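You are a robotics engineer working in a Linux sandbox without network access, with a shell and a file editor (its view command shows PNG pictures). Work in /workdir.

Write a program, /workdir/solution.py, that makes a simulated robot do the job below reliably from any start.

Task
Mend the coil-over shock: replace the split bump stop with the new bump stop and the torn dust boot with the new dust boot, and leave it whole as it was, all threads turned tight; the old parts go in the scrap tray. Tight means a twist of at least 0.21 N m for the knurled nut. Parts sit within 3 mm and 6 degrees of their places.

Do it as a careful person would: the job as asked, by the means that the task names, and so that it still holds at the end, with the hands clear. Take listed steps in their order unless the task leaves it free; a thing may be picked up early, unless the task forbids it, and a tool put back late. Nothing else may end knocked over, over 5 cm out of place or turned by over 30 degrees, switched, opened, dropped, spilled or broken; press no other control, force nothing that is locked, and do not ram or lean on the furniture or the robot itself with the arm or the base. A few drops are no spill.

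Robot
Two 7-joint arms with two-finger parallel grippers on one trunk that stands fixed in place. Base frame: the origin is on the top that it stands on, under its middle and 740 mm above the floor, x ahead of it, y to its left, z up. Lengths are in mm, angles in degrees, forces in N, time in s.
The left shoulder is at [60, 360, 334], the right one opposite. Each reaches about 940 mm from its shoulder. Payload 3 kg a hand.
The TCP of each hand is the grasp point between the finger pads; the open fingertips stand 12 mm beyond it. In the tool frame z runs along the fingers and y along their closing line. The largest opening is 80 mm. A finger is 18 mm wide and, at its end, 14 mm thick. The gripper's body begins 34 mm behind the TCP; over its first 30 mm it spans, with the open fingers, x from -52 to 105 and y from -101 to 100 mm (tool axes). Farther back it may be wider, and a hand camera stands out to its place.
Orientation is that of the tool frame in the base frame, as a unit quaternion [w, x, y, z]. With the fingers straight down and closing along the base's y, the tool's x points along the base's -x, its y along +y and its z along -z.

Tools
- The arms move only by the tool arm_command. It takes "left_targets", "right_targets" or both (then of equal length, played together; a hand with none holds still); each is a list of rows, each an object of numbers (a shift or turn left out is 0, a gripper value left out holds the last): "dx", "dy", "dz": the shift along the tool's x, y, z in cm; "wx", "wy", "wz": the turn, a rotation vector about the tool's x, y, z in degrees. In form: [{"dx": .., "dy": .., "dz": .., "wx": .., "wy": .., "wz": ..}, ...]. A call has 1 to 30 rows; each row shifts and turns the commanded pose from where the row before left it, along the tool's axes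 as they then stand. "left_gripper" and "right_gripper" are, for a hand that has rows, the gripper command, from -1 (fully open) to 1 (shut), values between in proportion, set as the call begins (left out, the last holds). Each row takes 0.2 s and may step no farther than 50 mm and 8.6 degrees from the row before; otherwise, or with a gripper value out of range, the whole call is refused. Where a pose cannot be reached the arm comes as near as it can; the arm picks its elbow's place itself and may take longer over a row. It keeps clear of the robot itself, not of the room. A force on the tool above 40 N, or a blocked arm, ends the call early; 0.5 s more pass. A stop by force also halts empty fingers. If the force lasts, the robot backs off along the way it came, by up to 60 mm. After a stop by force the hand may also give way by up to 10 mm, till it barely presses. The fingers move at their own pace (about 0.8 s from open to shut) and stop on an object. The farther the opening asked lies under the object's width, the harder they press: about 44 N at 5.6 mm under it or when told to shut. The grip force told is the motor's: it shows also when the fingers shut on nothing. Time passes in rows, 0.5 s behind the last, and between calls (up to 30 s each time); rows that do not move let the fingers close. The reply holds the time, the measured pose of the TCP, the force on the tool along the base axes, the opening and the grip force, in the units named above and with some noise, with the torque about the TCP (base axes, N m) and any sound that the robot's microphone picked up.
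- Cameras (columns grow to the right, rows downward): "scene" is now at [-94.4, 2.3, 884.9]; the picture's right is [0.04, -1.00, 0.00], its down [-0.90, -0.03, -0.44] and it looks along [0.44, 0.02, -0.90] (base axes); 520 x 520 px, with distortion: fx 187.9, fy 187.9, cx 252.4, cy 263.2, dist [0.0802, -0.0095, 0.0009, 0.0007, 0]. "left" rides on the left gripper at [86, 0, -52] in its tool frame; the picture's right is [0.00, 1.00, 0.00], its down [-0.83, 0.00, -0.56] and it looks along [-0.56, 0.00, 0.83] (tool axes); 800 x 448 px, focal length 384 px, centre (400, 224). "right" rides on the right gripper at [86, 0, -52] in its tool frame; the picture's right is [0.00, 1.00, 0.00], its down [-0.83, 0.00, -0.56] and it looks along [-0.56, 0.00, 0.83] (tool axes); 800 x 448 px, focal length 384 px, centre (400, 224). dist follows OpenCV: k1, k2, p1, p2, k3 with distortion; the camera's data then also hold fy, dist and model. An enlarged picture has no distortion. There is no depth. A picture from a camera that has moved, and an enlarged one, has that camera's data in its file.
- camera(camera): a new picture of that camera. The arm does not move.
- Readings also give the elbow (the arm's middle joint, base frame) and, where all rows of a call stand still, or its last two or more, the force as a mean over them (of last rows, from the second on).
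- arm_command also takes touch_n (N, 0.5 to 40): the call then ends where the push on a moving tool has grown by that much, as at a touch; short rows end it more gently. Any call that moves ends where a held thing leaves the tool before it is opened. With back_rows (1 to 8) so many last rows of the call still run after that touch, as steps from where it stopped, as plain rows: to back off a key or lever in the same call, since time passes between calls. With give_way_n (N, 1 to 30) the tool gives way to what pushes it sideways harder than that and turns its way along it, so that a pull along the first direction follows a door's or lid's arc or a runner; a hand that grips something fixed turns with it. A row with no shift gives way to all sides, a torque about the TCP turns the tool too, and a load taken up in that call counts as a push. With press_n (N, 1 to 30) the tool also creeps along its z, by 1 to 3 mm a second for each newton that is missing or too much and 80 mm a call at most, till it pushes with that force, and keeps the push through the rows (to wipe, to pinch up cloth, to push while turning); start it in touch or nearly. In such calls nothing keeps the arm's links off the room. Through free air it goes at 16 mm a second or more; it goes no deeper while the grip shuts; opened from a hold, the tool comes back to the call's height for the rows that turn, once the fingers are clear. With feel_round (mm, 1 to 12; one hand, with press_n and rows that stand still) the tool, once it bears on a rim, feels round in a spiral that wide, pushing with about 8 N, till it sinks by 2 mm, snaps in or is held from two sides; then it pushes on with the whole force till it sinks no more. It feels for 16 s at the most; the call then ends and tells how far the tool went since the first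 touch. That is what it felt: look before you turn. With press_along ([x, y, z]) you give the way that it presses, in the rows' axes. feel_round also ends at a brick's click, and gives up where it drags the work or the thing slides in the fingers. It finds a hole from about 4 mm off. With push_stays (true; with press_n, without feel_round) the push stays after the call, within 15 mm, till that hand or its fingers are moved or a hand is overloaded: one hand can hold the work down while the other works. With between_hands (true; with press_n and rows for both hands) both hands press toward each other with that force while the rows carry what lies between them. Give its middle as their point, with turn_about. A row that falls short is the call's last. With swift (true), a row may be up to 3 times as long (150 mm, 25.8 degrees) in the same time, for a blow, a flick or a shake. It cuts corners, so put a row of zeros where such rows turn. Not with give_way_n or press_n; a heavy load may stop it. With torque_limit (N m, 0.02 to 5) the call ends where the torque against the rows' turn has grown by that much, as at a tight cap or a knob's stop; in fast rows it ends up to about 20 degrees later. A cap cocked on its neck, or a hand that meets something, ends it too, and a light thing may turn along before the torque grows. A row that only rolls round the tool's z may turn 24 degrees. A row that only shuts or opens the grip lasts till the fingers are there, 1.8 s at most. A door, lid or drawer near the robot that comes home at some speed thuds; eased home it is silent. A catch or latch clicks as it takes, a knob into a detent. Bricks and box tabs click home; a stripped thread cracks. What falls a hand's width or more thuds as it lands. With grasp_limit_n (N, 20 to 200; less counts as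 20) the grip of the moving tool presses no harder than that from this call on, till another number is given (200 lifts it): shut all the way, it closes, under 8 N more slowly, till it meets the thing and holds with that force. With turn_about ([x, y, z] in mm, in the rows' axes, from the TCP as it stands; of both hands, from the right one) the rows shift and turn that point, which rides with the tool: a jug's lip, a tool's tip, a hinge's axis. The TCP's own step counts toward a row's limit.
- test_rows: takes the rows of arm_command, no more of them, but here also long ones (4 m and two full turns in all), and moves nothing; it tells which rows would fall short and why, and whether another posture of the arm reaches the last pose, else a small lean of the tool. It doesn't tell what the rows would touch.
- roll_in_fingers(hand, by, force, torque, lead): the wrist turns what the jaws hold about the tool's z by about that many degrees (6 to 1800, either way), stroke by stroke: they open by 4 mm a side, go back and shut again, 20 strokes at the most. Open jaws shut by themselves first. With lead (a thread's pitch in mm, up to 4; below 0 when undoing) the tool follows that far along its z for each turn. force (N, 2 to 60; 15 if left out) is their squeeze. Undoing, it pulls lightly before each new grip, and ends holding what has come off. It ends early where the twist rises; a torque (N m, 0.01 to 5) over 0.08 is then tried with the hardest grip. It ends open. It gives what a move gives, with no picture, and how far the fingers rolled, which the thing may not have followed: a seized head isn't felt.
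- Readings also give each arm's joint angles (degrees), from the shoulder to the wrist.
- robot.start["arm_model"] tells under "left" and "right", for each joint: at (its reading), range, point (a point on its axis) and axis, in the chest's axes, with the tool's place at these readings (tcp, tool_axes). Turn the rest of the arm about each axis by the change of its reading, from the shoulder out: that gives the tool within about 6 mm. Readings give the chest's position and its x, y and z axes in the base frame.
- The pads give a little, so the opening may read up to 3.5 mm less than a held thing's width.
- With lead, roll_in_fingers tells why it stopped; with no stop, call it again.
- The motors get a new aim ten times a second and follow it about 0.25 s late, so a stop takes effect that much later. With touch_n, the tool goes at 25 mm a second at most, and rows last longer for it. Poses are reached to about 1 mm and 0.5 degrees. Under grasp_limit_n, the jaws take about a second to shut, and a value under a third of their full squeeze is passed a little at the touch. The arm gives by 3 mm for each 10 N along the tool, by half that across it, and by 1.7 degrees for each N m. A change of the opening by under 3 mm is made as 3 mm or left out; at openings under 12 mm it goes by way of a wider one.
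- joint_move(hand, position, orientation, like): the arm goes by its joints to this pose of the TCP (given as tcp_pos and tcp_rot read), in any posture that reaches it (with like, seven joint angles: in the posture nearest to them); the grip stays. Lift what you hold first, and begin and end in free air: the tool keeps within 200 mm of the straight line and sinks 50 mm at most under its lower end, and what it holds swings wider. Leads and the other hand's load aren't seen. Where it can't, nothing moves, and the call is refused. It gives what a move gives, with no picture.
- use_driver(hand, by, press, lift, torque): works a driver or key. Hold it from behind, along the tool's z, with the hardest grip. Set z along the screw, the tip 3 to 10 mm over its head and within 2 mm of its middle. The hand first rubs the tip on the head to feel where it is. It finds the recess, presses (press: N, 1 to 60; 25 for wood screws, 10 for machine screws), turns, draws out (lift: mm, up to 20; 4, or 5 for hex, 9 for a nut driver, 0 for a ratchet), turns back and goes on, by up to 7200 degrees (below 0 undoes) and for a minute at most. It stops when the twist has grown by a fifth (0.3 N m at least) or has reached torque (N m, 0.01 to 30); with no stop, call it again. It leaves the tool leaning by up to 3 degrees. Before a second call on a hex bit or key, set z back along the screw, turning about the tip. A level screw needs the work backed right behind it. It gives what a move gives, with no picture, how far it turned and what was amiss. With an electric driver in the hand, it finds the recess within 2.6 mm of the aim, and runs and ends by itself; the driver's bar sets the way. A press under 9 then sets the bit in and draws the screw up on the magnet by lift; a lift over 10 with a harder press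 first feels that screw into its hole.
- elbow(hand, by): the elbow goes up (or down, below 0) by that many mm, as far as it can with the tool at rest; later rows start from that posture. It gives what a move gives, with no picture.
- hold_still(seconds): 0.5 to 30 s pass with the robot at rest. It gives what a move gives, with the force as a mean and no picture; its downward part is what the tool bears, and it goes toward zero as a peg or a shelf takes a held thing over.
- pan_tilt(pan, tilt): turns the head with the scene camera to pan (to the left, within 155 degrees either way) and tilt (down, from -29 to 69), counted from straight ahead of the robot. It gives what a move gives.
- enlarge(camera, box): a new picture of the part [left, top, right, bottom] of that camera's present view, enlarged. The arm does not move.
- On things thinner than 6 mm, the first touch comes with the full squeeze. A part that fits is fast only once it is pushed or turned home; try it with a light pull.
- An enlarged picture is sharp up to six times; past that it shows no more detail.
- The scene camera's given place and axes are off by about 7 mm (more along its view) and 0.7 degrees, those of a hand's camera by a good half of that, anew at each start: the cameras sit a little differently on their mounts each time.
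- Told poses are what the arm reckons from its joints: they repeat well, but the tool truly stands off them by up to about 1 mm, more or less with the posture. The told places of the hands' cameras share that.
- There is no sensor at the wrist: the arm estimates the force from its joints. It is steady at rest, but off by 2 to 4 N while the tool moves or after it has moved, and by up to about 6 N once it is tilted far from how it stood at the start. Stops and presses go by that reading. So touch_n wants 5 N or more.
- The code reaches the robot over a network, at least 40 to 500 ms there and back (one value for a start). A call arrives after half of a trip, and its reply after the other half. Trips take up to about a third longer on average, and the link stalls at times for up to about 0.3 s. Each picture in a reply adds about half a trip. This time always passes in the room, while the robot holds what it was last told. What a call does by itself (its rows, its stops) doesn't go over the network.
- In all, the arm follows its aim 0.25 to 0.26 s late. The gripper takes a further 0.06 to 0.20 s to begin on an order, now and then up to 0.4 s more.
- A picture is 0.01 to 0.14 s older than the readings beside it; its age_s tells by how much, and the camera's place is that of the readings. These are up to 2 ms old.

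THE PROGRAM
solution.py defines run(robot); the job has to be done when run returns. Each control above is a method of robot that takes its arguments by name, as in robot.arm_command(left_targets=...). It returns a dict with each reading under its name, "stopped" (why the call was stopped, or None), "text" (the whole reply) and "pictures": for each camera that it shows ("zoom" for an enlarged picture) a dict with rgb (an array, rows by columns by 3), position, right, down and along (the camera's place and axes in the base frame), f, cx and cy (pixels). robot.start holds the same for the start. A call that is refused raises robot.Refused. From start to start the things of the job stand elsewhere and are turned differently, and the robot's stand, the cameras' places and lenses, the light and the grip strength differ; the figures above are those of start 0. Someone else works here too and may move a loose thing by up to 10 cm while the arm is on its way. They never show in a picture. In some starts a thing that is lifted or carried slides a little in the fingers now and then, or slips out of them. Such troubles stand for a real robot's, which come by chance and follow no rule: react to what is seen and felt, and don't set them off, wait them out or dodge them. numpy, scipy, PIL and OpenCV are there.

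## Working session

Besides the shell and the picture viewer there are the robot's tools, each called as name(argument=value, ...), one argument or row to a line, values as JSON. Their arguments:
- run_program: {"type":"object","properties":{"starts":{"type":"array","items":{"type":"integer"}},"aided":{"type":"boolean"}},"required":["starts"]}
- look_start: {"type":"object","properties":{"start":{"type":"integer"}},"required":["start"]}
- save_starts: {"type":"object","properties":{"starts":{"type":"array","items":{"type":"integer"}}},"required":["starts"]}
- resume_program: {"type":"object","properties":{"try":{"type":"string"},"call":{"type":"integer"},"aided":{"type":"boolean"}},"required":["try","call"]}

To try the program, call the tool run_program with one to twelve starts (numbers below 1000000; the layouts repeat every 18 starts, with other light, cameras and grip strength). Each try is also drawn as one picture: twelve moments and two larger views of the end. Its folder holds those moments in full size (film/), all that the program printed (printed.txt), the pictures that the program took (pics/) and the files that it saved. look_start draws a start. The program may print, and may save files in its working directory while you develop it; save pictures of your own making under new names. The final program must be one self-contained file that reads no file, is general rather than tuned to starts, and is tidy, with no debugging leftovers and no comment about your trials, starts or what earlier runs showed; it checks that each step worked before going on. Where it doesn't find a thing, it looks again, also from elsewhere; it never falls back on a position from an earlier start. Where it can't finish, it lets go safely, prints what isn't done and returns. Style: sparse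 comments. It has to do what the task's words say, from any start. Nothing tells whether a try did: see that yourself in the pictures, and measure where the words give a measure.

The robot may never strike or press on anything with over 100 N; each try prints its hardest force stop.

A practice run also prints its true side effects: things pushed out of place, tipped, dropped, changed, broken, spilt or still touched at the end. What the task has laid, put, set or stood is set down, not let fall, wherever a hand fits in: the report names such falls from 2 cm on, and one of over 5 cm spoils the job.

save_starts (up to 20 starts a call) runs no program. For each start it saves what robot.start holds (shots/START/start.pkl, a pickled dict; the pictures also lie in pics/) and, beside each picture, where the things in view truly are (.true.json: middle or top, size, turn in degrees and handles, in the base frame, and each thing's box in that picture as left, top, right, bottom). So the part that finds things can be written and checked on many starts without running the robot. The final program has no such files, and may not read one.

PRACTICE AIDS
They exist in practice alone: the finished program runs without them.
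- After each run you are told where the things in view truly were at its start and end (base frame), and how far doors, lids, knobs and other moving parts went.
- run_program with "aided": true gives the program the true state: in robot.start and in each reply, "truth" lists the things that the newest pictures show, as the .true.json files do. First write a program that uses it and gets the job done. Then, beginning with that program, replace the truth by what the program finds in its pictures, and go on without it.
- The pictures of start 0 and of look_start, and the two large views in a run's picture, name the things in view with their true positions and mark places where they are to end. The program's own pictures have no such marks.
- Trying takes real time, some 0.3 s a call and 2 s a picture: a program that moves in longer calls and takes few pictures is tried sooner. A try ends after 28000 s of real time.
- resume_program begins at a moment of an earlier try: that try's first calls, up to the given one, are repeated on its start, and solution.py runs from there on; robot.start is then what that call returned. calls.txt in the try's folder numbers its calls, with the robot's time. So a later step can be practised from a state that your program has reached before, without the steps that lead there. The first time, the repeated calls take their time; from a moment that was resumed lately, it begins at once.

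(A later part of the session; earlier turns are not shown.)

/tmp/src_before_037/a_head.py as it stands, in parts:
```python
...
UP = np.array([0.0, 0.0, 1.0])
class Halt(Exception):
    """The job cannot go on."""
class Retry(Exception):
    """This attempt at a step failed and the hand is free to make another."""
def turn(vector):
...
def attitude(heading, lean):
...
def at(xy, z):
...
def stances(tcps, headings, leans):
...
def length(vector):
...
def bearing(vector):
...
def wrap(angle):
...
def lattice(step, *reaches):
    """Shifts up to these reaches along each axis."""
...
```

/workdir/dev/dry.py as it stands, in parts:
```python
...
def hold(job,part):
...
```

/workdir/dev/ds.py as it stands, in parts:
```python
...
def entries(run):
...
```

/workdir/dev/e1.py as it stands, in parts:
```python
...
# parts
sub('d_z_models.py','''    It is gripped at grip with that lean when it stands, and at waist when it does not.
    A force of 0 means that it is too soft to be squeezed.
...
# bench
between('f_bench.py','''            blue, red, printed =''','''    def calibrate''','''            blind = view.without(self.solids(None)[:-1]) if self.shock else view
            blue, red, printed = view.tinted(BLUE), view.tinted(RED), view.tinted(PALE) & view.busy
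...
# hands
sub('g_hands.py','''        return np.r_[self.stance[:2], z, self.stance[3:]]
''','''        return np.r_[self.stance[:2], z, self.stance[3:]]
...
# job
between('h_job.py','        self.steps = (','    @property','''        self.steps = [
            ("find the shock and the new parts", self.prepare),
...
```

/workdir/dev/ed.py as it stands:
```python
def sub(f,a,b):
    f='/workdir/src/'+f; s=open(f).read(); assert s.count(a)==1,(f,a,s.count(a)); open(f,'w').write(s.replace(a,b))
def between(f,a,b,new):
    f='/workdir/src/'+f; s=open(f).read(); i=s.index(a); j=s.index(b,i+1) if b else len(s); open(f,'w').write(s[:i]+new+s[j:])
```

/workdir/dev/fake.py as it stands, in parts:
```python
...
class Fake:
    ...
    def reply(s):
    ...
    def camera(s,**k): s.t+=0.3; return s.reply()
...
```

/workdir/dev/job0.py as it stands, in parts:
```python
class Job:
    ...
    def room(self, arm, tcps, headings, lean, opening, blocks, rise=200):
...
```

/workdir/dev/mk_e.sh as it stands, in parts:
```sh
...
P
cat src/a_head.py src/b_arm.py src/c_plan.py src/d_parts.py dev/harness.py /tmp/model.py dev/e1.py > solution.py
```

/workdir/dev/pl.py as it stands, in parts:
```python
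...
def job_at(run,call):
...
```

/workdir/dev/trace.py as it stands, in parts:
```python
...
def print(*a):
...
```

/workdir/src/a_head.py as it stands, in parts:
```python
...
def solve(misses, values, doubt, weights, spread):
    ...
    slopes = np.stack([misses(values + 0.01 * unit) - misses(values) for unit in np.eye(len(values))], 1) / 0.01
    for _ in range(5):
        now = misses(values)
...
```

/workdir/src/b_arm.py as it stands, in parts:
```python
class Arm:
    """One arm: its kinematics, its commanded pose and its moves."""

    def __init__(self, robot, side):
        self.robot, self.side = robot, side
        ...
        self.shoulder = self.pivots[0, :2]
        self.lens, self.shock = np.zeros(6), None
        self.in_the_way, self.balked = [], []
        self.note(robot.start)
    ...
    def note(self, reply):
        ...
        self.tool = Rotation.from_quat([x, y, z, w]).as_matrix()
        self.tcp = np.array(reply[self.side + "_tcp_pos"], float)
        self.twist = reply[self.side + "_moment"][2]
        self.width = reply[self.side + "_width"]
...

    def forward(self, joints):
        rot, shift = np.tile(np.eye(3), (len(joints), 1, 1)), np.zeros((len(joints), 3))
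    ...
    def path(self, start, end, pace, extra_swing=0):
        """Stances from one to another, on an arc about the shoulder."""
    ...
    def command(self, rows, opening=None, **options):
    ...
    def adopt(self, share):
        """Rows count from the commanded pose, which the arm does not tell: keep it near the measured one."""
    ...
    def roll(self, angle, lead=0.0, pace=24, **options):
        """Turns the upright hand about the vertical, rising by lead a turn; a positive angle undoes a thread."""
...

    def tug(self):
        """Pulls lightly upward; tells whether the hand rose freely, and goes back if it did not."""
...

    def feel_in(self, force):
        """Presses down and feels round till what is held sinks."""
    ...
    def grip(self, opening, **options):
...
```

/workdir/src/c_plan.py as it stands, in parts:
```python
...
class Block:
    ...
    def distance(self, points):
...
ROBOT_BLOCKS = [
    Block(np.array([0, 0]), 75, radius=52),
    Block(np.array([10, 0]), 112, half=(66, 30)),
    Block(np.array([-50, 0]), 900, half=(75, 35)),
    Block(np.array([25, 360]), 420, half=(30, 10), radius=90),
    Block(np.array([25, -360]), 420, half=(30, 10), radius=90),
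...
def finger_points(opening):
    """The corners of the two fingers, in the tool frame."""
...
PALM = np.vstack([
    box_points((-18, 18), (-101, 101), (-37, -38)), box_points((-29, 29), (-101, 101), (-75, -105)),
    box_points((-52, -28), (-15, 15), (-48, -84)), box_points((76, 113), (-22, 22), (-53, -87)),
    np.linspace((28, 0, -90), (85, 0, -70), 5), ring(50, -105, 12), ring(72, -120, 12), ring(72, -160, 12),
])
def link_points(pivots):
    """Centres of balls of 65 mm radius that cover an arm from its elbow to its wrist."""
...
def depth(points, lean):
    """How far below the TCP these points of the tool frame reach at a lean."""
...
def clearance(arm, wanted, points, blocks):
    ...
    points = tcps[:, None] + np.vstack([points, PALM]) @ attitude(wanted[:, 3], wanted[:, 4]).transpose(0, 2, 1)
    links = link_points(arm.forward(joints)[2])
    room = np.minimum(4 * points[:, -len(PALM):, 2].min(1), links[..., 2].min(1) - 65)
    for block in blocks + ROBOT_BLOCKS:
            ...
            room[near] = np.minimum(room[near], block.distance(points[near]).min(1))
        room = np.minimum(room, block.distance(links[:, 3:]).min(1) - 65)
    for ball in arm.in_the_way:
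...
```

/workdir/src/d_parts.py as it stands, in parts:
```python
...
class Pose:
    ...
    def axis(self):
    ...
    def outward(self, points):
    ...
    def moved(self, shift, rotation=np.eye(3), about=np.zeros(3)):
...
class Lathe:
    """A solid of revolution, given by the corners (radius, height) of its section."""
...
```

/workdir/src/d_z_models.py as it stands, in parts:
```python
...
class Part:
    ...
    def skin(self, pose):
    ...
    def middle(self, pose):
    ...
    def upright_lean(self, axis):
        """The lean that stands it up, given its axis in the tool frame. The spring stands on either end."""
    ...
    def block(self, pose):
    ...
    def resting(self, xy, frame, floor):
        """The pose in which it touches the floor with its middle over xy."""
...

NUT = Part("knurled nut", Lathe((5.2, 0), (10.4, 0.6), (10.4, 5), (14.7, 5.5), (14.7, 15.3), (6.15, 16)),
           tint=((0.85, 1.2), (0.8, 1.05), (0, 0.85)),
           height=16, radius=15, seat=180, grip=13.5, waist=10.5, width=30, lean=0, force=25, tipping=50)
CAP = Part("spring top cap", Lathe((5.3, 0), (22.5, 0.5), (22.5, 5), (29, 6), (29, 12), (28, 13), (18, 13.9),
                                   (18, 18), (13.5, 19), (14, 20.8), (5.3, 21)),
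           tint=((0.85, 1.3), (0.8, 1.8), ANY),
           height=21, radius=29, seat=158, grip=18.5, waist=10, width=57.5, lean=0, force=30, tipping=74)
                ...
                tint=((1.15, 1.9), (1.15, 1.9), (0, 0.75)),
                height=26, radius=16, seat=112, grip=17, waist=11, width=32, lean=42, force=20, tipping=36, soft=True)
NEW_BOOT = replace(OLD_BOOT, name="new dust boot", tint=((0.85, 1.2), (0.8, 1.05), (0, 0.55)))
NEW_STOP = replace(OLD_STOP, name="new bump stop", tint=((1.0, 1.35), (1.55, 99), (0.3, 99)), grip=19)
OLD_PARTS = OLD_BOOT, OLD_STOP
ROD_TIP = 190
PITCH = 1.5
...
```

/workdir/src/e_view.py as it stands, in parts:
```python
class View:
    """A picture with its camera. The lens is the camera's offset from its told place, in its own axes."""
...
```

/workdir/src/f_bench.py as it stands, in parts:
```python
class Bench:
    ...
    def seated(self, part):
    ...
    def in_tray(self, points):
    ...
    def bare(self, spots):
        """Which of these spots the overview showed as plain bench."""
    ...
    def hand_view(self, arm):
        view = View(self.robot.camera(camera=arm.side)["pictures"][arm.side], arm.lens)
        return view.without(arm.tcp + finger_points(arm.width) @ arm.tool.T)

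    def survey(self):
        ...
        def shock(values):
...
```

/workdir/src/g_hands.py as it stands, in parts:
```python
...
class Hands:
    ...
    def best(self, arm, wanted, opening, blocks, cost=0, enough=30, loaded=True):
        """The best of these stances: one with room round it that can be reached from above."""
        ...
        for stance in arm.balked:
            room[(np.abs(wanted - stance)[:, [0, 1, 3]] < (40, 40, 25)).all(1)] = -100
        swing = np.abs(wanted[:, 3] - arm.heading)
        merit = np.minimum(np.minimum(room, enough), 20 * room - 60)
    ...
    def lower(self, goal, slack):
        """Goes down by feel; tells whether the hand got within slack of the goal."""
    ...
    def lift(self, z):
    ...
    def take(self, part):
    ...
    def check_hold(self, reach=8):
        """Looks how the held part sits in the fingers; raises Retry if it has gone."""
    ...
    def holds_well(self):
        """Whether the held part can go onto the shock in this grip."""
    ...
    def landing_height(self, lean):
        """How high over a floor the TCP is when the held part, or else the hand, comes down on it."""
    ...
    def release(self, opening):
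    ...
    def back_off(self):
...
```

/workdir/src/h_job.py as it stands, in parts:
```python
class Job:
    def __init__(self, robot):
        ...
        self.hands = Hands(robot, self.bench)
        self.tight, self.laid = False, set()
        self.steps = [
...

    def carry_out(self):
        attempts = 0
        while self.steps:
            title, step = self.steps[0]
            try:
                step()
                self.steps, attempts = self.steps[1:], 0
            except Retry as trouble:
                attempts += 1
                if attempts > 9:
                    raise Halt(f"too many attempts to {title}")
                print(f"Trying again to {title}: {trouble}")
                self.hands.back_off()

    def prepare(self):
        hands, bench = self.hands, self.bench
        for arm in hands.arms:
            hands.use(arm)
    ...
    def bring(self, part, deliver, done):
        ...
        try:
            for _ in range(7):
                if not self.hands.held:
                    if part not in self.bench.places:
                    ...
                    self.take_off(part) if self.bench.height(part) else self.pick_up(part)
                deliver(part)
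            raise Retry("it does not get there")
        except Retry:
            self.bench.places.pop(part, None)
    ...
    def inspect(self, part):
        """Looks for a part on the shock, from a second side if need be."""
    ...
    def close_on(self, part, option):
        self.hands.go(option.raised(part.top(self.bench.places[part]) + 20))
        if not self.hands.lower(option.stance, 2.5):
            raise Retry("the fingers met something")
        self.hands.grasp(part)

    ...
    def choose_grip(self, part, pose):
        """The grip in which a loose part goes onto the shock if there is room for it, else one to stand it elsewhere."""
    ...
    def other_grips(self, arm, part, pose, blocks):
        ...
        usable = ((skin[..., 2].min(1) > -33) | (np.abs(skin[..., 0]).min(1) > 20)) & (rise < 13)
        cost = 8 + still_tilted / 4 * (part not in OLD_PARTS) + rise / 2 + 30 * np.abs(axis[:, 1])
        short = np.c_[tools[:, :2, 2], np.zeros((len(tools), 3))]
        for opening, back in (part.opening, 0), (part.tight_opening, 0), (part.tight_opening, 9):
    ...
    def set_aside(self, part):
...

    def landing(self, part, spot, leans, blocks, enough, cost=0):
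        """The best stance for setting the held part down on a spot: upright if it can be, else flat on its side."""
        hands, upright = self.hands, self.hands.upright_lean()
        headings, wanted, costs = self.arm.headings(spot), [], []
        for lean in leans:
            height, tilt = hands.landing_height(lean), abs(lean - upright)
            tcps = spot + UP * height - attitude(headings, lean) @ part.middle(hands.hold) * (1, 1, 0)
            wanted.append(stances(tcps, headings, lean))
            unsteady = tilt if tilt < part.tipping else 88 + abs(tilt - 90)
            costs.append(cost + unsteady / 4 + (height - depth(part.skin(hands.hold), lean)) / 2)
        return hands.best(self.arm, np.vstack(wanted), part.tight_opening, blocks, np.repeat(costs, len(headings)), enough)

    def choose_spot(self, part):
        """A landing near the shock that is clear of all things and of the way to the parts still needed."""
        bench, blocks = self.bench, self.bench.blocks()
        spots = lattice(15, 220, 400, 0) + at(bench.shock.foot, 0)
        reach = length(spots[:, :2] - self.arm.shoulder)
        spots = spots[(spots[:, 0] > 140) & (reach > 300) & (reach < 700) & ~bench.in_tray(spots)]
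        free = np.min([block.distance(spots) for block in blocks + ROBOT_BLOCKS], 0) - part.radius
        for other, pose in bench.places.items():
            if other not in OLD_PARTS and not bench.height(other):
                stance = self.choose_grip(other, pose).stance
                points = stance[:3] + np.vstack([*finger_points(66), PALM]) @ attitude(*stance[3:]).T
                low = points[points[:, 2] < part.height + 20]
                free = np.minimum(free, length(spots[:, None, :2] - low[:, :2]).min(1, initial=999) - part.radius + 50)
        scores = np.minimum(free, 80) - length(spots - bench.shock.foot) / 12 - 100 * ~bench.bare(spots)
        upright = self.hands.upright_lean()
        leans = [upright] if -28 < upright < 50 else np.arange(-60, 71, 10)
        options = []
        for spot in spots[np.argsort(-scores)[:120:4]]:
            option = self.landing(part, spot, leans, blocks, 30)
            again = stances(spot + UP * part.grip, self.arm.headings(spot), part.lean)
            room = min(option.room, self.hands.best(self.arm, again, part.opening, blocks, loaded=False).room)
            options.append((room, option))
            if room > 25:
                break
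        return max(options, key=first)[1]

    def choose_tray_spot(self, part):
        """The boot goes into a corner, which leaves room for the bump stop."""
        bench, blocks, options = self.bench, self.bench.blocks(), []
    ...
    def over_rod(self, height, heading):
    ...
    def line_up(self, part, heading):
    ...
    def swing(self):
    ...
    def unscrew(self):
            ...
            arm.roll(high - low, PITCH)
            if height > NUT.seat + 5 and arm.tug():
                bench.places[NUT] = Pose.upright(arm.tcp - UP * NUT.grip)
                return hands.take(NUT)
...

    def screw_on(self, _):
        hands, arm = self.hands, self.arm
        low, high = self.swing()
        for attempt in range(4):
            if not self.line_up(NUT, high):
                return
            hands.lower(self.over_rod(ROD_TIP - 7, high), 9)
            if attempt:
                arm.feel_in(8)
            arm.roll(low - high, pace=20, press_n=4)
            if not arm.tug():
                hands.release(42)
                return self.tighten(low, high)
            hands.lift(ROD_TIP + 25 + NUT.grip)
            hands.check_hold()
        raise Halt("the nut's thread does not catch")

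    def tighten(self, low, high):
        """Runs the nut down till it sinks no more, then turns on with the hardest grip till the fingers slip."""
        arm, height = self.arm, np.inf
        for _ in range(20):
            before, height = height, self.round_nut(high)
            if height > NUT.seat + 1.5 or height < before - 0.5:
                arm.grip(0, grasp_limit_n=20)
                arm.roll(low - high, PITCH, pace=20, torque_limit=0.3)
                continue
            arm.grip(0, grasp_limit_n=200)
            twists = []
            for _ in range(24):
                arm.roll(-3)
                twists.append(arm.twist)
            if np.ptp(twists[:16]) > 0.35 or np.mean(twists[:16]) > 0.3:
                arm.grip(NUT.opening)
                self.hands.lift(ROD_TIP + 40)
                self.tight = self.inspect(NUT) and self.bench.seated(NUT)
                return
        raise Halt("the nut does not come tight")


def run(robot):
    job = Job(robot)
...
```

```bash
cd /workdir; cp -r src dev/src_037; python3 - <<'P'
import sys; sys.path.insert(0,'dev')
from ed import *
# camera/TCP agreement
sub('b_arm.py','''        self.lens, self.shock = np.zeros(6), None
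''','''        self.lens, self.offset, self.shock = np.zeros(6), np.zeros(3), None
''')
sub('b_arm.py','''        self.tcp = np.array(reply[self.side + "_tcp_pos"], float)
''','''        self.tcp = reply[self.side + "_tcp_pos"] + self.offset
''')
sub('b_arm.py','''    def forward(self, joints):''','''    def follow(self, camera):
        """The told places of the TCP and of the hand's camera disagree a little; the camera's is the one to go by."""
        change = camera.outward(self.TCP_IN_CAMERA) - self.tcp
        self.tcp, self.offset, self.aim = self.tcp + change, self.offset + change / 2, self.aim + change / 2

    def forward(self, joints):''')
sub('b_arm.py','''    """One arm: its kinematics, its commanded pose and its moves."""
''','''    """One arm: its kinematics, its commanded pose and its moves."""
    TCP_IN_CAMERA = np.array([0, 42.2, 91.6])
''')
sub('f_bench.py','''        view = View(self.robot.camera(camera=arm.side)["pictures"][arm.side], arm.lens)
''','''        view = View(self.robot.camera(camera=arm.side)["pictures"][arm.side], arm.lens)
        arm.follow(view.told)
''')
# nut profile
sub('d_z_models.py','''Lathe((5.2, 0), (10.4, 0.6), (10.4, 5), (14.7, 5.5), (14.7, 15.3), (6.15, 16)),''','''Lathe((5.2, 0), (10.4, 0.6), (10.4, 5), (14.9, 5.8), (14.9, 15.1), (13.8, 16), (6.3, 16), (5.2, 15)),''')
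sub('d_z_models.py','force=20, tipping=36, soft=True)','force=20, tipping=44, soft=True)')
# forearm bulge
sub('c_plan.py','''    links = link_points(arm.forward(joints)[2])
''','''    _, _, pivots, axes = arm.forward(joints)
    links = link_points(pivots)
    forearm = np.hstack([links[:, 3:], links[:, 4:6] - 60 * arm.sign * axes[:, 5:6]])  # it bulges to one side
''')
sub('c_plan.py','block.distance(links[:, 3:]).min(1) - 65','block.distance(forearm).min(1) - 65')
sub('g_hands.py','''            room[(np.abs(wanted - stance)[:, [0, 1, 3]] < (40, 40, 25)).all(1)] = -100
''','''            room = np.where((np.abs(wanted - stance)[:, [0, 1, 3]] < (40, 40, 25)).all(1), np.minimum(room, 3) - 0.7, room)
''')
sub('h_job.py','''        if not self.hands.lower(option.stance, 2.5):
            raise Retry''','''        if not self.hands.lower(option.stance, 2.5):
            self.arm.balked.append(option.stance)
            raise Retry''')
# tug
between('b_arm.py','    def tug(self):','    def feel_in','''    def tug(self, way):
        """Pulls upward by so much; tells whether the hand rose freely, and goes back if it did not."""
        before = self.tcp[2]
        self.command([{"dz": -way / 20}] * 2)
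        if self.tcp[2] - before > 1.7:
            self.adopt(1)
            return True
        self.command([{"dz": way / 10}])
        return False

''')
sub('h_job.py','arm.tug():\n                bench','arm.tug(3):\n                bench')
between('h_job.py','    def screw_on(self, _):','def run(robot)','''    def screw_on(self, _):
        """Starts the nut on its thread; if it will not catch in this grip, stands it aside for another."""
        hands, arm = self.hands, self.arm
        low, high = self.swing()
        for attempt in range(3):
            if not self.line_up(NUT, high):
                return
            hands.lower(self.over_rod(ROD_TIP - 7, high), 9)
            if attempt:
                arm.feel_in(8)
            arm.roll(low - high, pace=20, press_n=4)
            if not arm.tug(6):
                hands.release(42)
                return self.tighten(low, high)
            hands.lift(ROD_TIP + 25 + NUT.grip)
            hands.check_hold()
        self.set_aside(NUT)

    def tighten(self, low, high):
        """Runs the nut down till it sinks no more, then turns on with the hardest grip till the fingers slip."""
        arm, height = self.arm, np.inf
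        for _ in range(26):
            before, height = height, self.round_nut(high)
            if height > NUT.seat + 1.5 or height < before - 0.5:
                arm.grip(0, grasp_limit_n=20)
                arm.roll(low - high, PITCH, pace=20, torque_limit=0.3)
                continue
            arm.grip(0, grasp_limit_n=200)
            twists = []
            for _ in range(24):
                arm.roll(-3)
                twists.append(arm.twist)
            if np.mean(twists) > 0.14 and np.sort(twists)[-3:].mean() > 0.35:
                arm.grip(NUT.opening)
                self.hands.lift(ROD_TIP + 40)
                self.tight = self.inspect(NUT) and self.bench.seated(NUT)
                return
            height = np.inf
        raise Halt("the nut does not come tight")


''')
P
python3 -c "
import numpy as np
M=np.array([[0,-0.8269,-0.5623],[1,0,0],[0,-0.5623,0.8269]]); print(-np.array([86.41,0,-52.01])@M)"
cd dev; cat > /tmp/a.py <<'P'
import json,glob,numpy as np
np.set_printoptions(precision=2,suppress=True,linewidth=220)
for r in sorted(glob.glob('/workdir/runs/03[3-7]_*')):
    try: L=[json.loads(l) for l in open(r+'/log.jsonl')]
    except: continue
    cur=[]
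    for d in L+[dict(kind='call',where='',args={})]:
        if d['kind']!='call': continue
        if d['where'].endswith('tighten/roll') and 'torque_limit' not in d['args']:
            s='left' if 'left_targets' in d['args'] else 'right'; cur.append(d[s+'_moment'][2])
        elif cur:
            t=np.array(cur); print(r[-11:],s[0],'mean %.2f top3 %.2f last8 %.2f'%(t.mean(),np.sort(t)[-3:].mean(),t[-8:].mean()),' '.join('%d'%round(10*x) for x in t)); cur=[]
P
python3 /tmp/a.py
```

```text
[ 0.       42.207206 91.595412]
034_start19 l mean 0.32 top3 0.64 last8 0.31 4 4 3 2 1 -1 2 5 7 4 4 5 4 3 3 4 3 2 2 2 3 2 4 7
034_start21 l mean 0.36 top3 0.62 last8 0.32 1 4 4 5 6 4 4 6 4 5 4 5 3 4 1 0 -1 4 6 6 4 4 0 3
034_start24 l mean 0.21 top3 0.51 last8 0.17 4 3 3 0 0 0 2 2 2 4 6 4 4 2 2 1 0 -1 -2 2 4 5 3 2
034_start26 l mean 0.31 top3 0.54 last8 0.36 3 1 3 4 0 1 2 4 6 5 3 4 3 2 3 2 0 3 4 5 5 3 4 3
034_start29 l mean 0.30 top3 0.61 last8 0.34 3 6 5 4 2 2 2 0 0 -1 2 4 6 4 3 3 3 2 2 0 2 6 6 6
034_start30 l mean 0.19 top3 0.49 last8 0.20 2 2 5 2 2 1 1 -1 -3 0 4 5 4 2 2 2 2 0 -1 -1 2 4 5 4
034_start33 l mean 0.30 top3 0.57 last8 0.30 1 0 2 6 4 4 5 6 4 4 1 2 1 0 2 6 4 5 4 3 4 2 2 0
037_start18 l mean 0.26 top3 0.56 last8 0.20 3 1 1 2 5 6 4 5 3 3 1 0 1 0 3 5 5 4 3 3 1 0 1 0
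037_start20 l mean 0.28 top3 0.57 last8 0.22 2 1 4 6 4 5 5 4 0 2 1 -1 1 6 5 4 2 4 2 2 2 0 1 4
037_start21 l mean 0.35 top3 0.67 last8 0.32 6 4 4 6 4 3 2 1 0 3 7 6 6 3 3 1 1 0 0 3 7 6 5 3
037_start23 l mean 0.30 top3 0.57 last8 0.27 6 5 4 4 2 2 1 1 4 6 4 4 4 2 2 0 1 -1 3 4 3 4 4 2
037_start25 l mean -0.02 top3 0.07 last8 -0.03 0 0 -1 -1 0 0 -1 0 0 -1 0 0 0 1 0 0 -1 0 0 -1 0 -1 0 1
037_start25 l mean 0.00 top3 0.12 last8 0.03 1 -1 -1 -1 1 0 1 1 1 -1 0 -1 -1 0 0 0 1 1 0 0 -1 -1 1 2
037_start25 l mean 0.00 top3 0.21 last8 -0.01 -1 -1 -2 -2 -1 0 2 3 2 1 0 0 0 0 0 0 0 -1 0 0 0 0 0 -2
037_start26 l mean 0.29 top3 0.57 last8 0.27 3 2 1 0 1 4 5 5 5 6 5 6 3 3 0 1 1 2 2 1 4 3 5 3
037_start28 l mean 0.19 top3 0.43 last8 0.11 4 3 4 3 3 2 1 1 0 1 3 4 3 2 1 2 1 0 -1 0 3 4 2 0
037_start29 l mean 0.28 top3 0.59 last8 0.28 2 5 6 5 3 2 2 1 1 0 -1 2 6 4 5 3 2 3 2 2 0 3 6 6
037_start30 l mean 0.31 top3 0.63 last8 0.17 6 7 6 5 5 2 4 0 0 1 4 6 5 4 4 3 2 0 0 -1 2 4 5 3
037_start34 l mean 0.43 top3 0.67 last8 0.40 5 6 5 5 5 4 3 0 -1 6 7 6 6 5 5 4 3 2 1 2 5 7 6 5
```

```bash
cd /workdir; python3 - <<'P'
import sys; sys.path.insert(0,'dev')
from ed import *
between('h_job.py','    def carry_out(self):','    def prepare','''    def carry_out(self):
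        while self.steps:
            title, step = self.steps[0]
            try:
                step()
                self.steps, self.attempts = self.steps[1:], 0
            except Retry as trouble:
                print(f"Trying again to {title}: {trouble}")
                self.count_attempt()
                self.hands.back_off()

    def count_attempt(self):
        self.attempts += 1
        if self.attempts > 20:
            raise Halt(f"too many attempts to {self.steps[0][0]}")

''')
sub('h_job.py','self.tight, self.laid = False, set()','self.tight, self.laid, self.attempts = False, set(), 0')
sub('h_job.py','''            for _ in range(7):
                if not self.hands.held:''','''            while True:
                if not self.hands.held:''')
sub('h_job.py','''                deliver(part)
            raise Retry("it does not get there")
''','''                deliver(part)
                self.count_attempt()
''')
between('h_job.py','    def landing(self','    def choose_tray_spot','''    def landing(self, part, spot, leans, blocks, enough, cost=0):
        """The best stance for setting the held part down on a spot, as near to upright as may be."""
        hands, upright = self.hands, self.hands.upright_lean()
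        headings, wanted, costs = self.arm.headings(spot), [], []
        for lean in leans:
            height, tilt, tools = hands.landing_height(lean), abs(lean - upright), attitude(headings, lean)
            wanted.append(stances(spot + UP * height - tools @ part.middle(hands.hold) * (1, 1, 0), headings, lean))
            # A part that is laid flat can be stood up next if its top points to the arm's outer side.
            awkward = np.abs(wrap(bearing(tools @ hands.hold.axis) - headings[8])) * (part not in OLD_PARTS)
            unsteady = np.where(tilt < part.tipping, tilt, 88 + abs(tilt - 90) + awkward / 2.5)
            costs.append(cost + unsteady / 4 + (height - depth(part.skin(hands.hold), lean)) / 2)
        return hands.best(self.arm, np.vstack(wanted), part.tight_opening, blocks, np.concatenate(costs), enough)

    def free_spots(self, part):
        """Spots near the shock, the best first, that are clear of all things and of the way to the parts still needed."""
        bench = self.bench
        spots = lattice(15, 220, 400, 0) + at(bench.shock.foot, 0)
        reach = length(spots[:, :2] - self.arm.shoulder)
        spots = spots[(spots[:, 0] > 140) & (reach > 300) & (reach < 700) & ~bench.in_tray(spots)]
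        free = np.min([block.distance(spots) for block in bench.blocks() + ROBOT_BLOCKS], 0) - part.radius
        for other, pose in bench.places.items():
            if other not in OLD_PARTS and not bench.height(other):
                stance = self.choose_grip(other, pose).stance
                points = stance[:3] + np.vstack([*finger_points(66), PALM]) @ attitude(*stance[3:]).T
                low = points[points[:, 2] < part.height + 20]
                free = np.minimum(free, length(spots[:, None, :2] - low[:, :2]).min(1, initial=999) - part.radius + 50)
        scores = np.minimum(free, 80) - length(spots - bench.shock.foot) / 12 - 100 * ~bench.bare(spots)
        return spots[np.argsort(-scores)[:180:6]]

    def choose_spot(self, part):
        """A landing with room to take the part up again: upright if this grip allows, else flat on its side."""
        hands, blocks, spots, upright = self.hands, self.bench.blocks(), self.free_spots(part), self.hands.upright_lean()
        standing = [lean for lean in np.unique(np.clip(upright, (-50, -35, -22), (70, 58, 48)))
                    if abs(lean - upright) < part.tipping and hands.landing_height(lean) - depth(part.skin(hands.hold), lean) < 14]
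        lying = np.unique(np.clip(upright - 90 * np.sign(upright), (-35, -15, 0), (55, 35, 15)))
        options = []
        for leans, handicap in (standing, 0), (lying, 1):
            for spot in spots if len(leans) else ():
                option, headings = self.landing(part, spot, leans, blocks, 30), self.arm.headings(spot)
                again = stances(spot + UP * part.grip, headings, part.lean)
                if leans is lying:
                    top = bearing(attitude(*option.stance[3:]) @ hands.hold.axis)
                    again = stances(spot + UP * 30, headings[np.argsort(np.abs(wrap(headings - top)))[:1]], 55)
                room = hands.best(self.arm, again, part.opening, blocks, loaded=False).room
                options.append((min(option.room, max(room, 1)) / (1 + 4 * handicap), option))
                if min(option.room, room) > 25:
                    break
            if options and max(options, key=first)[0] > 6:
                break
        return max(options, key=first)[1]

''')
sub('h_job.py','''        cost = 8 + still_tilted / 4 * (part not in OLD_PARTS) + rise / 2 + 30 * np.abs(axis[:, 1])
''','''        detour = (still_tilted / 4 + 15 * (still_tilted > part.tipping - 8)) * (part not in OLD_PARTS)
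        cost = 8 + detour + rise / 2 + 30 * np.abs(axis[:, 1])
''')
P
cat > dev/t_up.py <<'P'
from pl import *
import sys
rng=np.random.default_rng(int(sys.argv[1])); T0=time.time()
names=sys.argv[2].split(',')
while time.time()-T0<float(sys.argv[3]):
    n=rng.choice([18,20,21,22,23,25,26,27,28,29,30,34]); run=f'037_start{n}'; part=globals()[rng.choice(names)]
    E=entries(run); es=[e for e in E if e['step'] in('fit the '+part.name,'screw the %s tight'%part.name)]
    if not es: continue
    job,e=job_at(run,es[0]['call']); b,h=job.bench,job.hands; h.held=None; b.places.pop(part,None)
    for a in h.arms: h.use=lambda arm:setattr(h,'arm',arm)
    for _ in range(100):
        xy=b.shock.foot+at(rng.uniform(-1,1,2)*(170,260),0)
        if min(k.distance(xy+5*UP) for k in b.blocks()+ROBOT_BLOCKS)>part.size/2+15 and xy[0]>130 and not b.in_tray(xy): break
    tilt=rng.choice([90,180]) if part in(NEW_STOP,NUT,CAP) else 90
    pose=part.resting(xy,turn(UP*rng.uniform(0,360))@turn([0,tilt,0]),0); out=f'{n} {part.name} t{tilt} {np.round(xy[:2])}: '
    t1=time.time()
    for k in range(7):
        b.places[part]=pose; o=job.choose_grip(part,pose)
        if o.room<0: out+='NOGRIP'; break
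        h.arm=o.arm; a=o.arm; a.tcp=a.aim=o.stance[:3]; a.heading,a.lean=o.stance[3:]; a.tool=attitude(*o.stance[3:]); a.width=part.width
        h.check_hold=lambda *x:None; h.take(part)
        out+=f'{a.side[0]}{a.lean:.0f}(r{o.room:.0f})'
        if h.holds_well(): out+=f' OK{k}'; h.held=None; break
        o=job.choose_spot(part)
        if o.room<0: out+=' NOSPOT'; break
        p=h.hold.moved(o.stance[:3],attitude(*o.stance[3:])); drop=part.skin(p)[:,2].min()
        t=0 if p.tilt<part.tipping+3 else 180 if p.tilt>{CAP:100,NUT:120}.get(part,142) else 90
        out+=f'>{o.stance[4]:.0f}(r{o.room:.0f},t{p.tilt:.0f},d{drop:.0f}) '
        h.held=None; pose=part.resting(part.middle(p),turn(UP*bearing(p.axis))@turn([0,t,0]),0)
    else: out+='LOOP'
    print(out,'%.0fs'%(time.time()-t1),flush=True)
P
cd dev; (python3 t_up.py 1 NEW_STOP 300 > /tmp/u1.txt 2>&1 &); python3 t_up.py 2 NEW_BOOT,SPRING,NUT,CAP 300 > /tmp/u2.txt 2>&1; sleep 20; cat /tmp/u1.txt /tmp/u2.txt | cut -c1-230
```

```text
25 new bump stop t180 [304. 171.]: l-19(r21)>15(r28,t146,d0) l-19(r19)>15(r28,t146,d0) l-19(r19)>15(r28,t146,d0) l-19(r19)>15(r28,t146,d0) l-19(r19)>15(r28,t146,d0) l-19(r19)>15(r28,t146,d0) l-19(r19)>15(r28,t146,d0) LOOP 67s
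27 new bump stop t180 [170.  31.]: r-19(r23)>15(r20,t146,d0) r-19(r20)>15(r20,t146,d0) r-19(r20)>15(r20,t146,d0) r-19(r20)>15(r20,t146,d0) r-19(r20)>15(r20,t146,d0) r-19(r20)>15(r20,t146,d0) r-19(r20)>15(r20,t146,d0) LOOP 46s
29 new bump stop t90 [296. -54.]: l-12(r18)>48(r32,t30,d0) l42(r31) OK1 3s
18 new bump stop t180 [444. 191.]: r-26(r17)>15(r18,t139,d0) r-26(r15)>48(r24,t16,d1) r42(r31) OK2 7s
22 new bump stop t180 [200.  65.]: l-19(r24)>15(r27,t146,d0) r-26(r21)>15(r31,t139,d0) r-26(r32)>48(r36,t16,d1) r42(r30) OK3 14s
23 new bump stop t180 [131.  23.]: l-19(r8)>35(r13,t126,d0) l-19(r14)>48(r25,t23,d0) l42(r29) OK2 7s
21 new bump stop t180 [ 415. -183.]: r9(r15)>35(r33,t154,d0) r-26(r25)>35(r34,t119,d-0) r44(r20)>-22(r30,t24,d0) r42(r28) OK3 9s
18 new bump stop t180 [ 378. -210.]: r2(r17)>35(r17,t147,d0) r-26(r23)>35(r17,t119,d-0) r37(r19)>-22(r34,t31,d0) r42(r34) OK3 9s
23 new bump stop t90 [ 270. -168.]: l37(r5)>15(r23,t112,d-0) l-12(r18)>48(r26,t30,d0) l42(r29) OK2 5s
30 new bump stop t180 [257. -47.]: l51(r23)>-35(r24,t94,d12) l-5(r8)>48(r25,t37,d0) l42(r30) OK2 9s
30 new bump stop t180 [169. 191.]: l44(r21)>0(r32,t136,d0) l2(r32)>2(r12,t90,d-0) l-26(r10)>48(r27,t16,d1) l42(r30) OK3 12s
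34 new bump stop t180 [194. -10.]: r-12(r17)>15(r32,t153,d0) r-26(r20)>15(r32,t139,d-0) r-26(r20)>48(r35,t16,d1) r42(r31) OK3 12s
30 new bump stop t180 [182. 270.]: l51(r20)>0(r30,t129,d0) l-12(r27)>48(r33,t30,d0) l42(r33) OK2 9s
20 new bump stop t90 [168.  50.]: r44(r12)>-22(r19,t24,d0) r42(r21) OK1 3s
26 new bump stop t90 [ 304. -205.]: l30(r18)>-22(r39,t38,d0) l42(r29) OK1 3s
29 new bump stop t90 [226. 358.]: NOGRIP 0s
20 new bump stop t90 [ 186. -253.]: r44(r14)>-22(r19,t24,d0) r42(r21) OK1 3s
23 new bump stop t90 [ 217. -148.]: l-5(r12)>48(r26,t37,d0) l42(r29) OK1 2s
20 new bump stop t180 [319.   1.]: l-12(r3)>15(r5,t153,d0) l-26(r18)>35(r23,t119,d0) l16(r20)>16(r8,t90,d0) l-26(r20)>48(r21,t16,d1) l42(r24) OK4 13s
34 new bump stop t180 [ 281. -370.]: r44(r21)>-15(r31,t121,d0) r-26(r20)>48(r35,t16,d1) r42(r31) OK2 6s
26 new bump stop t90 [ 427. -107.]: NOGRIP 0s
29 new bump stop t180 [210. 342.]: r-26(r4)>15(r33,t139,d0) r16(r36)>16(r37,t90,d0) r16(r36)>16(r37,t90,d0) r16(r36)>16(r37,t90,d0) r16(r36)>16(r37,t90,d0) r16(r36)>16(r37,t90,d0) r16(r36)>16(r37,t90,d0) LOOP 34s
28 new bump stop t90 [ 410. -163.]: r23(r7)>-35(r17,t32,d10) r42(r18) OK1 2s
34 new bump stop t90 [ 397. -207.]: r16(r11)>-35(r24,t39,d10) r42(r63) OK1 5s
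18 new bump stop t180 [ 261. -200.]: l-33(r15)>35(r86,t112,d0) l51(r22)>-22(r47,t17,d1) l42(r32) OK2 3s
23 new bump stop t90 [185. -18.]: l-5(r2)>48(r26,t37,d0) l42(r29) OK1 2s
28 new bump stop t180 [409.  52.]: l-26(r14)>15(r28,t139,d-0) r30(r12)>-35(r18,t25,d11) r42(r18) OK2 7s
23 new bump stop t180 [ 195. -271.]: l-12(r21)>35(r13,t133,d0) l-19(r14)>48(r25,t23,d0) l42(r29) OK2 6s
30 coil spring t90 [262. 264.]: r-26(r11)>48(r29,t16,d0) r0(r35) OK1 3s
23 knurled nut t180 [ 359. -212.]: l-26(r21)>35(r96,t119,d0) l-26(r20)>48(r36,t16,d3) l0(r34) OK2 4s
18 new dust boot t90 [ 169. -215.]: l2(r5)>2(r45,t90,d0) l51(r29)>-39(r36,t0,d0) l43(r35) OK2 3s
27 new dust boot t90 [167.  74.]: l9(r22)>9(r34,t90,d0) l65(r16)>-25(r60,t0,d0) l43(r41) OK2 9s
20 coil spring t90 [210. 109.]: l-26(r8)>48(r33,t16,d0) l0(r29) OK1 4s
25 spring top cap t180 [430. -48.]: l16(r11)>-35(r24,t129,d1) l-19(r28)>55(r32,t106,d0) l-26(r26)>55(r32,t99,d0) l-33(r22)>48(r32,t9,d3) l0(r47) OK4 41s
23 knurled nut t90 [411. -19.]: r58(r3)>-22(r44,t10,d0) r0(r32) OK1 0s
28 coil spring t90 [ 259. -206.]: l-33(r47)>57(r35,t0,d0) l0(r30) OK1 1s
26 new dust boot t90 [ 388. -154.]: l-5(r10)>-5(r67,t90,d-0) l58(r20)>-32(r32,t0,d-0) l43(r54) OK2 6s
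30 new dust boot t90 [191.  85.]: l23(r20)>-50(r24,t17,d8) l43(r35) OK1 5s
25 knurled nut t180 [ 242. -180.]: l51(r23)>-15(r18,t114,d0) l-12(r14)>48(r38,t30,d2) l0(r47) OK2 5s
23 knurled nut t90 [437.  59.]: l-12(r22)>48(r38,t30,d2) l0(r31) OK1 1s
28 spring top cap t90 [411. 198.]: l58(r20)>-22(r30,t10,d2) l0(r28) OK1 1s
21 new dust boot t90 [251. 111.]: r16(r19)>-50(r24,t24,d7) r43(r31) OK1 3s
27 new dust boot t90 [ 414. -338.]: r-33(r23)>57(r38,t0,d-0) r43(r34) OK1 3s
26 coil spring t90 [ 321. -166.]: l-33(r46)>57(r56,t0,d0) l0(r41) OK1 2s
27 knurled nut t180 [278. -11.]: l-12(r18)>35(r31,t133,d0) l-26(r34)>35(r31,t119,d0) l-26(r22)>48(r26,t16,d3) l0(r35) OK3 4s
28 new dust boot t90 [ 218. -181.]: l51(r14)>-39(r59,t0,d0) l43(r32) OK1 1s
18 coil spring t90 [ 166. -123.]: r16(r10)>15(r11,t89,d0) r-33(r29)>57(r30,t0,d0) r0(r53) OK2 4s
27 new dust boot t90 [ 328. -233.]: l-33(r20)>57(r30,t0,d-0) l43(r44) OK1 3s
20 spring top cap t90 [133. 179.]: l44(r7)>-22(r57,t24,d-0) l0(r32) OK1 1s
29 new dust boot t90 [247. -77.]: l-19(r27)>70(r32,t1,d0) l43(r33) OK1 3s
30 coil spring t90 [252. 223.]: r-26(r19)>48(r29,t16,d-0) r0(r35) OK1 3s
30 coil spring t90 [271. -65.]: l51(r17)>-35(r36,t4,d-0) l0(r43) OK1 2s
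27 new dust boot t90 [ 263. -330.]: r65(r16)>-25(r31,t0,d-0) r43(r30) OK1 3s
27 coil spring t90 [ 384. -247.]: l-33(r21)>57(r38,t0,d0) l0(r33) OK1 3s
25 coil spring t90 [279. 181.]: r-33(r33)>48(r34,t9,d0) r0(r42) OK1 4s
21 knurled nut t90 [248. -32.]: l9(r5)>58(r24,t41,d10) l0(r42) OK1 2s
21 new dust boot t90 [265. 117.]: r-12(r5)>70(r37,t8,d0) r43(r32) OK1 2s
25 spring top cap t90 [ 217. -197.]: l58(r18)>-22(r38,t10,d2) l0(r53) OK1 3s
25 knurled nut t180 [408.  54.]: l-26(r17)>35(r35,t119,d0) l44(r16)>-22(r58,t24,d2) l0(r47) OK2 5s
30 knurled nut t90 [406. 128.]: l-26(r3)>-15(r30,t101,d0) l51(r23)>-22(r31,t17,d3) r0(r32) OK2 1s
28 coil spring t90 [ 243. -232.]: l-33(r47)>57(r29,t0,d0) l0(r30) OK1 1s
26 spring top cap t180 [422.  84.]: l-5(r19)>35(r39,t140,d0) l-26(r35)>35(r40,t119,d0) l-26(r35)>35(r40,t119,d0) l-26(r35)>35(r40,t119,d0) l-26(r35)>35(r40,t119,d0) l-26(r35)>35(r40,t119,d0) l-26(r35)>35(r40,t119,d0) LOOP 13s
30 coil spring t90 [192. 221.]: l51(r13)>-39(r34,t0,d0) l0(r66) OK1 3s
21 coil spring t90 [178.  22.]: l-33(r13)>57(r42,t0,d-0) l0(r39) OK1 1s
30 knurled nut t90 [368. -85.]: l2(r34)>48(r38,t44,d2) r0(r32) OK1 0s
25 coil spring t90 [ 371. -192.]: l-33(r26)>57(r35,t0,d-0) l0(r34) OK1 4s
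34 spring top cap t180 [206. -49.]: l-5(r19)>55(r50,t120,d0) l51(r23)>-35(r32,t94,d0) l58(r32)>-22(r44,t10,d2) l0(r34) OK3 5s
25 spring top cap t180 [229. 159.]: l51(r23)>-35(r32,t94,d0) l-26(r20)>48(r32,t16,d1) l0(r47) OK2 7s
18 knurled nut t180 [341.  80.]: l-5(r24)>35(r72,t140,d0) l-26(r21)>35(r76,t119,d0) l-26(r29)>48(r34,t16,d3) l0(r27) OK3 7s
30 spring top cap t90 [217. 307.]: NOGRIP 0s
21 new dust boot t90 [ 163. -159.]: r30(r13)>-35(r27,t25,d0) r43(r34) OK1 1s
20 new dust boot t90 [142. 167.]: r-26(r8)>-26(r21,t90,d0) r-19(r21)>-19(r21,t90,d0) r-19(r21)>-19(r21,t90,d0) r-19(r21)>-19(r21,t90,d0) r-19(r21)>-19(r21,t90,d0) r-19(r21)>-19(r21,t90,d0) r-19(r21)>-19(r21,t90,d0) LOOP 23s
29 knurled nut t90 [195. 119.]: l23(r11)>-22(r31,t45,d1) l0(r31) OK1 1s
34 new dust boot t90 [ 323. -276.]: l2(r23)>70(r24,t22,d12) l43(r32) OK1 3s
21 coil spring t90 [ 380. -212.]: l-33(r19)>57(r42,t0,d-0) l0(r37) OK1 1s
25 spring top cap t180 [ 287. -124.]: l51(r23)>-35(r32,t94,d0) l-26(r20)>48(r32,t16,d1) l0(r47) OK2 7s
34 knurled nut t180 [304.  28.]: l51(r23)>-15(r74,t114,d0) l-26(r27)>48(r38,t16,d3) l0(r33) OK2 2s
21 spring top cap t180 [440. 127.]: l-26(r24)>35(r43,t119,d0) l-26(r33)>35(r43,t119,d0) l-26(r33)>35(r43,t119,d0) l-26(r33)>35(r43,t119,d0) l-26(r33)>35(r43,t119,d0) l-26(r33)>35(r43,t119,d0) l-26(r33)>35(r43,t119,d0) LOOP 9s
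29 new dust boot t90 [ 378. -146.]: l30(r24)>-35(r37,t25,d-0) l43(r34) OK1 3s
18 coil spring t90 [150. -74.]: r9(r19)>9(r7,t90,d0) l-26(r21)>48(r39,t16,d0) l0(r36) OK2 3s
23 spring top cap t90 [ 360. -165.]: l16(r14)>48(r37,t58,d0) l0(r26) OK1 1s
29 new dust boot t90 [188. 139.]: l23(r19)>15(r26,t98,d0) l-33(r19)>48(r34,t9,d-0) l43(r34) OK2 7s
21 knurled nut t180 [176.  81.]: l-26(r21)>35(r33,t119,d-0) l44(r21)>-22(r33,t24,d2) l0(r30) OK2 2s
25 new dust boot t90 [166. 204.]: l58(r31)>-32(r31,t0,d0) l43(r28) OK1 3s
23 new dust boot t90 [ 304. -307.]: l-19(r18)>70(r30,t1,d0) l43(r33) OK1 1s
29 new dust boot t90 [ 343. -110.]: l-33(r29)>57(r32,t0,d-0) l43(r34) OK1 3s
30 coil spring t90 [ 366. -120.]: l-33(r29)>57(r69,t0,d-0) l0(r33) OK1 2s
29 new dust boot t90 [266. -45.]: l-5(r29)>-5(r76,t90,d0) l51(r28)>-35(r33,t4,d-0) l43(r31) OK2 6s
20 spring top cap t90 [224. 133.]: l9(r3)>48(r41,t51,d0) l0(r35) OK1 1s
28 knurled nut t180 [ 383. -156.]: l-26(r23)>35(r105,t119,d0) l-26(r40)>48(r38,t16,d3) l0(r29) OK2 3s
28 spring top cap t90 [ 210. -147.]: l58(r27)>-22(r30,t10,d2) l0(r28) OK1 1s
18 new dust boot t90 [160.  51.]: r-19(r17)>70(r43,t1,d-0) r43(r34) OK1 1s
21 spring top cap t180 [416. 110.]: l51(r23)>-35(r28,t94,d0) l-26(r28)>48(r37,t16,d1) l0(r37) OK2 3s
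18 spring top cap t180 [147.  55.]: l2(r17)>55(r42,t127,d-0) l-26(r56)>55(r59,t99,d-0) l58(r29)>-22(r36,t10,d2) l0(r30) OK3 6s
29 knurled nut t90 [471. 304.]: l-26(r12)>48(r38,t16,d3) l0(r31) OK1 1s
18 knurled nut t180 [ 171. -203.]: l51(r21)>-15(r63,t114,d-0) l-26(r29)>48(r34,t16,d3) l0(r27) OK2 4s
34 knurled nut t180 [206.  -6.]: r-12(r21)>35(r45,t133,d0) r51(r23)>-15(r47,t114,d0) r-26(r22)>48(r38,t16,d3) r0(r30) OK3 4s
18 coil spring t90 [ 278. -180.]: l-12(r19)>70(r35,t8,d0) l0(r33) OK1 1s
18 new dust boot t90 [ 219. -210.]: l9(r32)>9(r52,t90,d0) l-26(r20)>48(r32,t16,d0) l43(r33) OK2 2s
26 knurled nut t90 [219. -84.]: l-5(r21)>48(r38,t37,d2) l0(r37) OK1 1s
27 spring top cap t180 [ 386. -276.]: l-26(r23)>35(r33,t119,d0) l-26(r27)>35(r33,t119,d0) l-26(r27)>35(r33,t119,d0) l-26(r27)>35(r33,t119,d0) l-26(r27)>35(r33,t119,d0) l-26(r27)>35(r33,t119,d0) l-26(r27)>35(r33,t119,d0) LOOP 26s
```

```bash
cd /workdir; python3 - <<'P'
import sys; sys.path.insert(0,'dev')
from ed import *
sub('h_job.py','(-35, -15, 0), (55, 35, 15)))','(-35, -18), (57, 45)))')
sub('h_job.py','88 + abs(tilt - 90) + awkward / 2.5','88 + 2 * abs(tilt - 90) + awkward / 2')
s=open('dev/t_up.py').read()
s=s.replace("    print(out,'%.0fs'%(time.time()-t1),flush=True)","    print(out if 'OK' not in out or 'OK4' in out else out.split(':')[0]+out[-4:],flush=True)")
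s=s.replace("out+=f'{a.side[0]}{a.lean:.0f}(r{o.room:.0f})'","out+=f'{a.side[0]}{a.lean:.0f}(r{o.room:.0f},h{a.heading:.0f})'")
s=s.replace("d{drop:.0f}) '","d{drop:.0f},{o.stance[0]:.0f},{o.stance[1]:.0f},top{bearing(p.axis):.0f}) '").replace("range(7)","range(5)")
open('dev/t_up.py','w').write(s)
P
cd dev; (python3 t_up.py 1 NEW_STOP 400 > /tmp/u1.txt 2>&1 &); python3 t_up.py 3 NEW_BOOT,NEW_STOP,NUT,NEW_BOOT 400 > /tmp/u2.txt 2>&1; sleep 25; cat /tmp/u1.txt /tmp/u2.txt | grep -o -E "OK.$|LOOP|NOGRIP|NOSPOT" | sort | uniq -c; cat /tmp/u1.txt /tmp/u2.txt | grep : | cut -c1-260
```

```text
      6 LOOP
      8 NOGRIP
     79 OK1
     72 OK2
     14 OK3
29 new bump stop t90 [226. 358.]: NOGRIP
26 new bump stop t90 [ 427. -107.]: NOGRIP
28 new bump stop t180 [ 370. -244.]: l-5(r22,h-13)>45(r4,t130,d0,180,-123,top74) l37(r12,h-102)>37(r9,t90,d0,180,-123,top74) l37(r12,h-102)>37(r9,t90,d0,180,-123,top74) l37(r12,h-102)>37(r9,t90,d0,180,-123,top74) l37(r12,h-102)>37(r9,t90,d0,180,-123,top74) LOO
20 new bump stop t90 [163. 114.]: r16(r20,h-4)>16(r28,t90,d-0,173,116,top-173) r16(r27,h5)>16(r28,t90,d0,173,116,top-173) r16(r27,h5)>16(r28,t90,d0,173,116,top-173) r16(r27,h5)>16(r28,t90,d0,173,116,top-173) r16(r27,h5)>16(r28,t90,d0,173,116,top-173) LOOP
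21 new bump stop t90 [417. -98.]: NOGRIP
28 new bump stop t180 [252.  65.]: l-12(r16,h-47)>45(r4,t123,d-0,180,-123,top74) l37(r12,h-102)>37(r9,t90,d0,180,-123,top74) l37(r12,h-102)>37(r9,t90,d0,180,-123,top74) l37(r12,h-102)>37(r9,t90,d0,180,-123,top74) l37(r12,h-102)>37(r9,t90,d0,180,-123,top74) LOO
28 new bump stop t180 [193. -65.]: l-19(r17,h-243)>45(r3,t116,d0,180,-123,top74) l37(r12,h-102)>37(r9,t90,d0,180,-123,top74) l37(r12,h-102)>37(r9,t90,d0,180,-123,top74) l37(r12,h-102)>37(r9,t90,d0,180,-123,top74) l37(r12,h-102)>37(r9,t90,d0,180,-123,top74) LOO
23 new dust boot t90 [ 273. -297.]: l-5(r32,h12)>-5(r12,t90,d0,468,158,top-149) l-5(r25,h30)>-5(r12,t90,d0,468,158,top-149) l-5(r25,h30)>-5(r12,t90,d0,468,158,top-149) l-5(r25,h30)>-5(r12,t90,d0,468,158,top-149) l-5(r25,h30)>-5(r12,t90,d0,468,158,top-149) LOOP
30 new bump stop t90 [216.  94.]: NOGRIP
27 new bump stop t90 [ 189. -324.]: NOGRIP
30 new bump stop t90 [465. -45.]: NOGRIP
23 new bump stop t90 [ 180. -287.]: NOGRIP
30 knurled nut t90 [460. 195.]: NOGRIP
20 new dust boot t90 [ 142. -158.]: l51(r19,h-37)>51(r21,t90,d0,178,-193,top160) l16(r17,h-16)>16(r14,t90,d0,178,-194,top160) l16(r17,h-16)>16(r14,t90,d0,178,-194,top160) l16(r17,h-16)>16(r14,t90,d0,178,-194,top160) l16(r17,h-16)>16(r14,t90,d0,178,-194,top160)
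```

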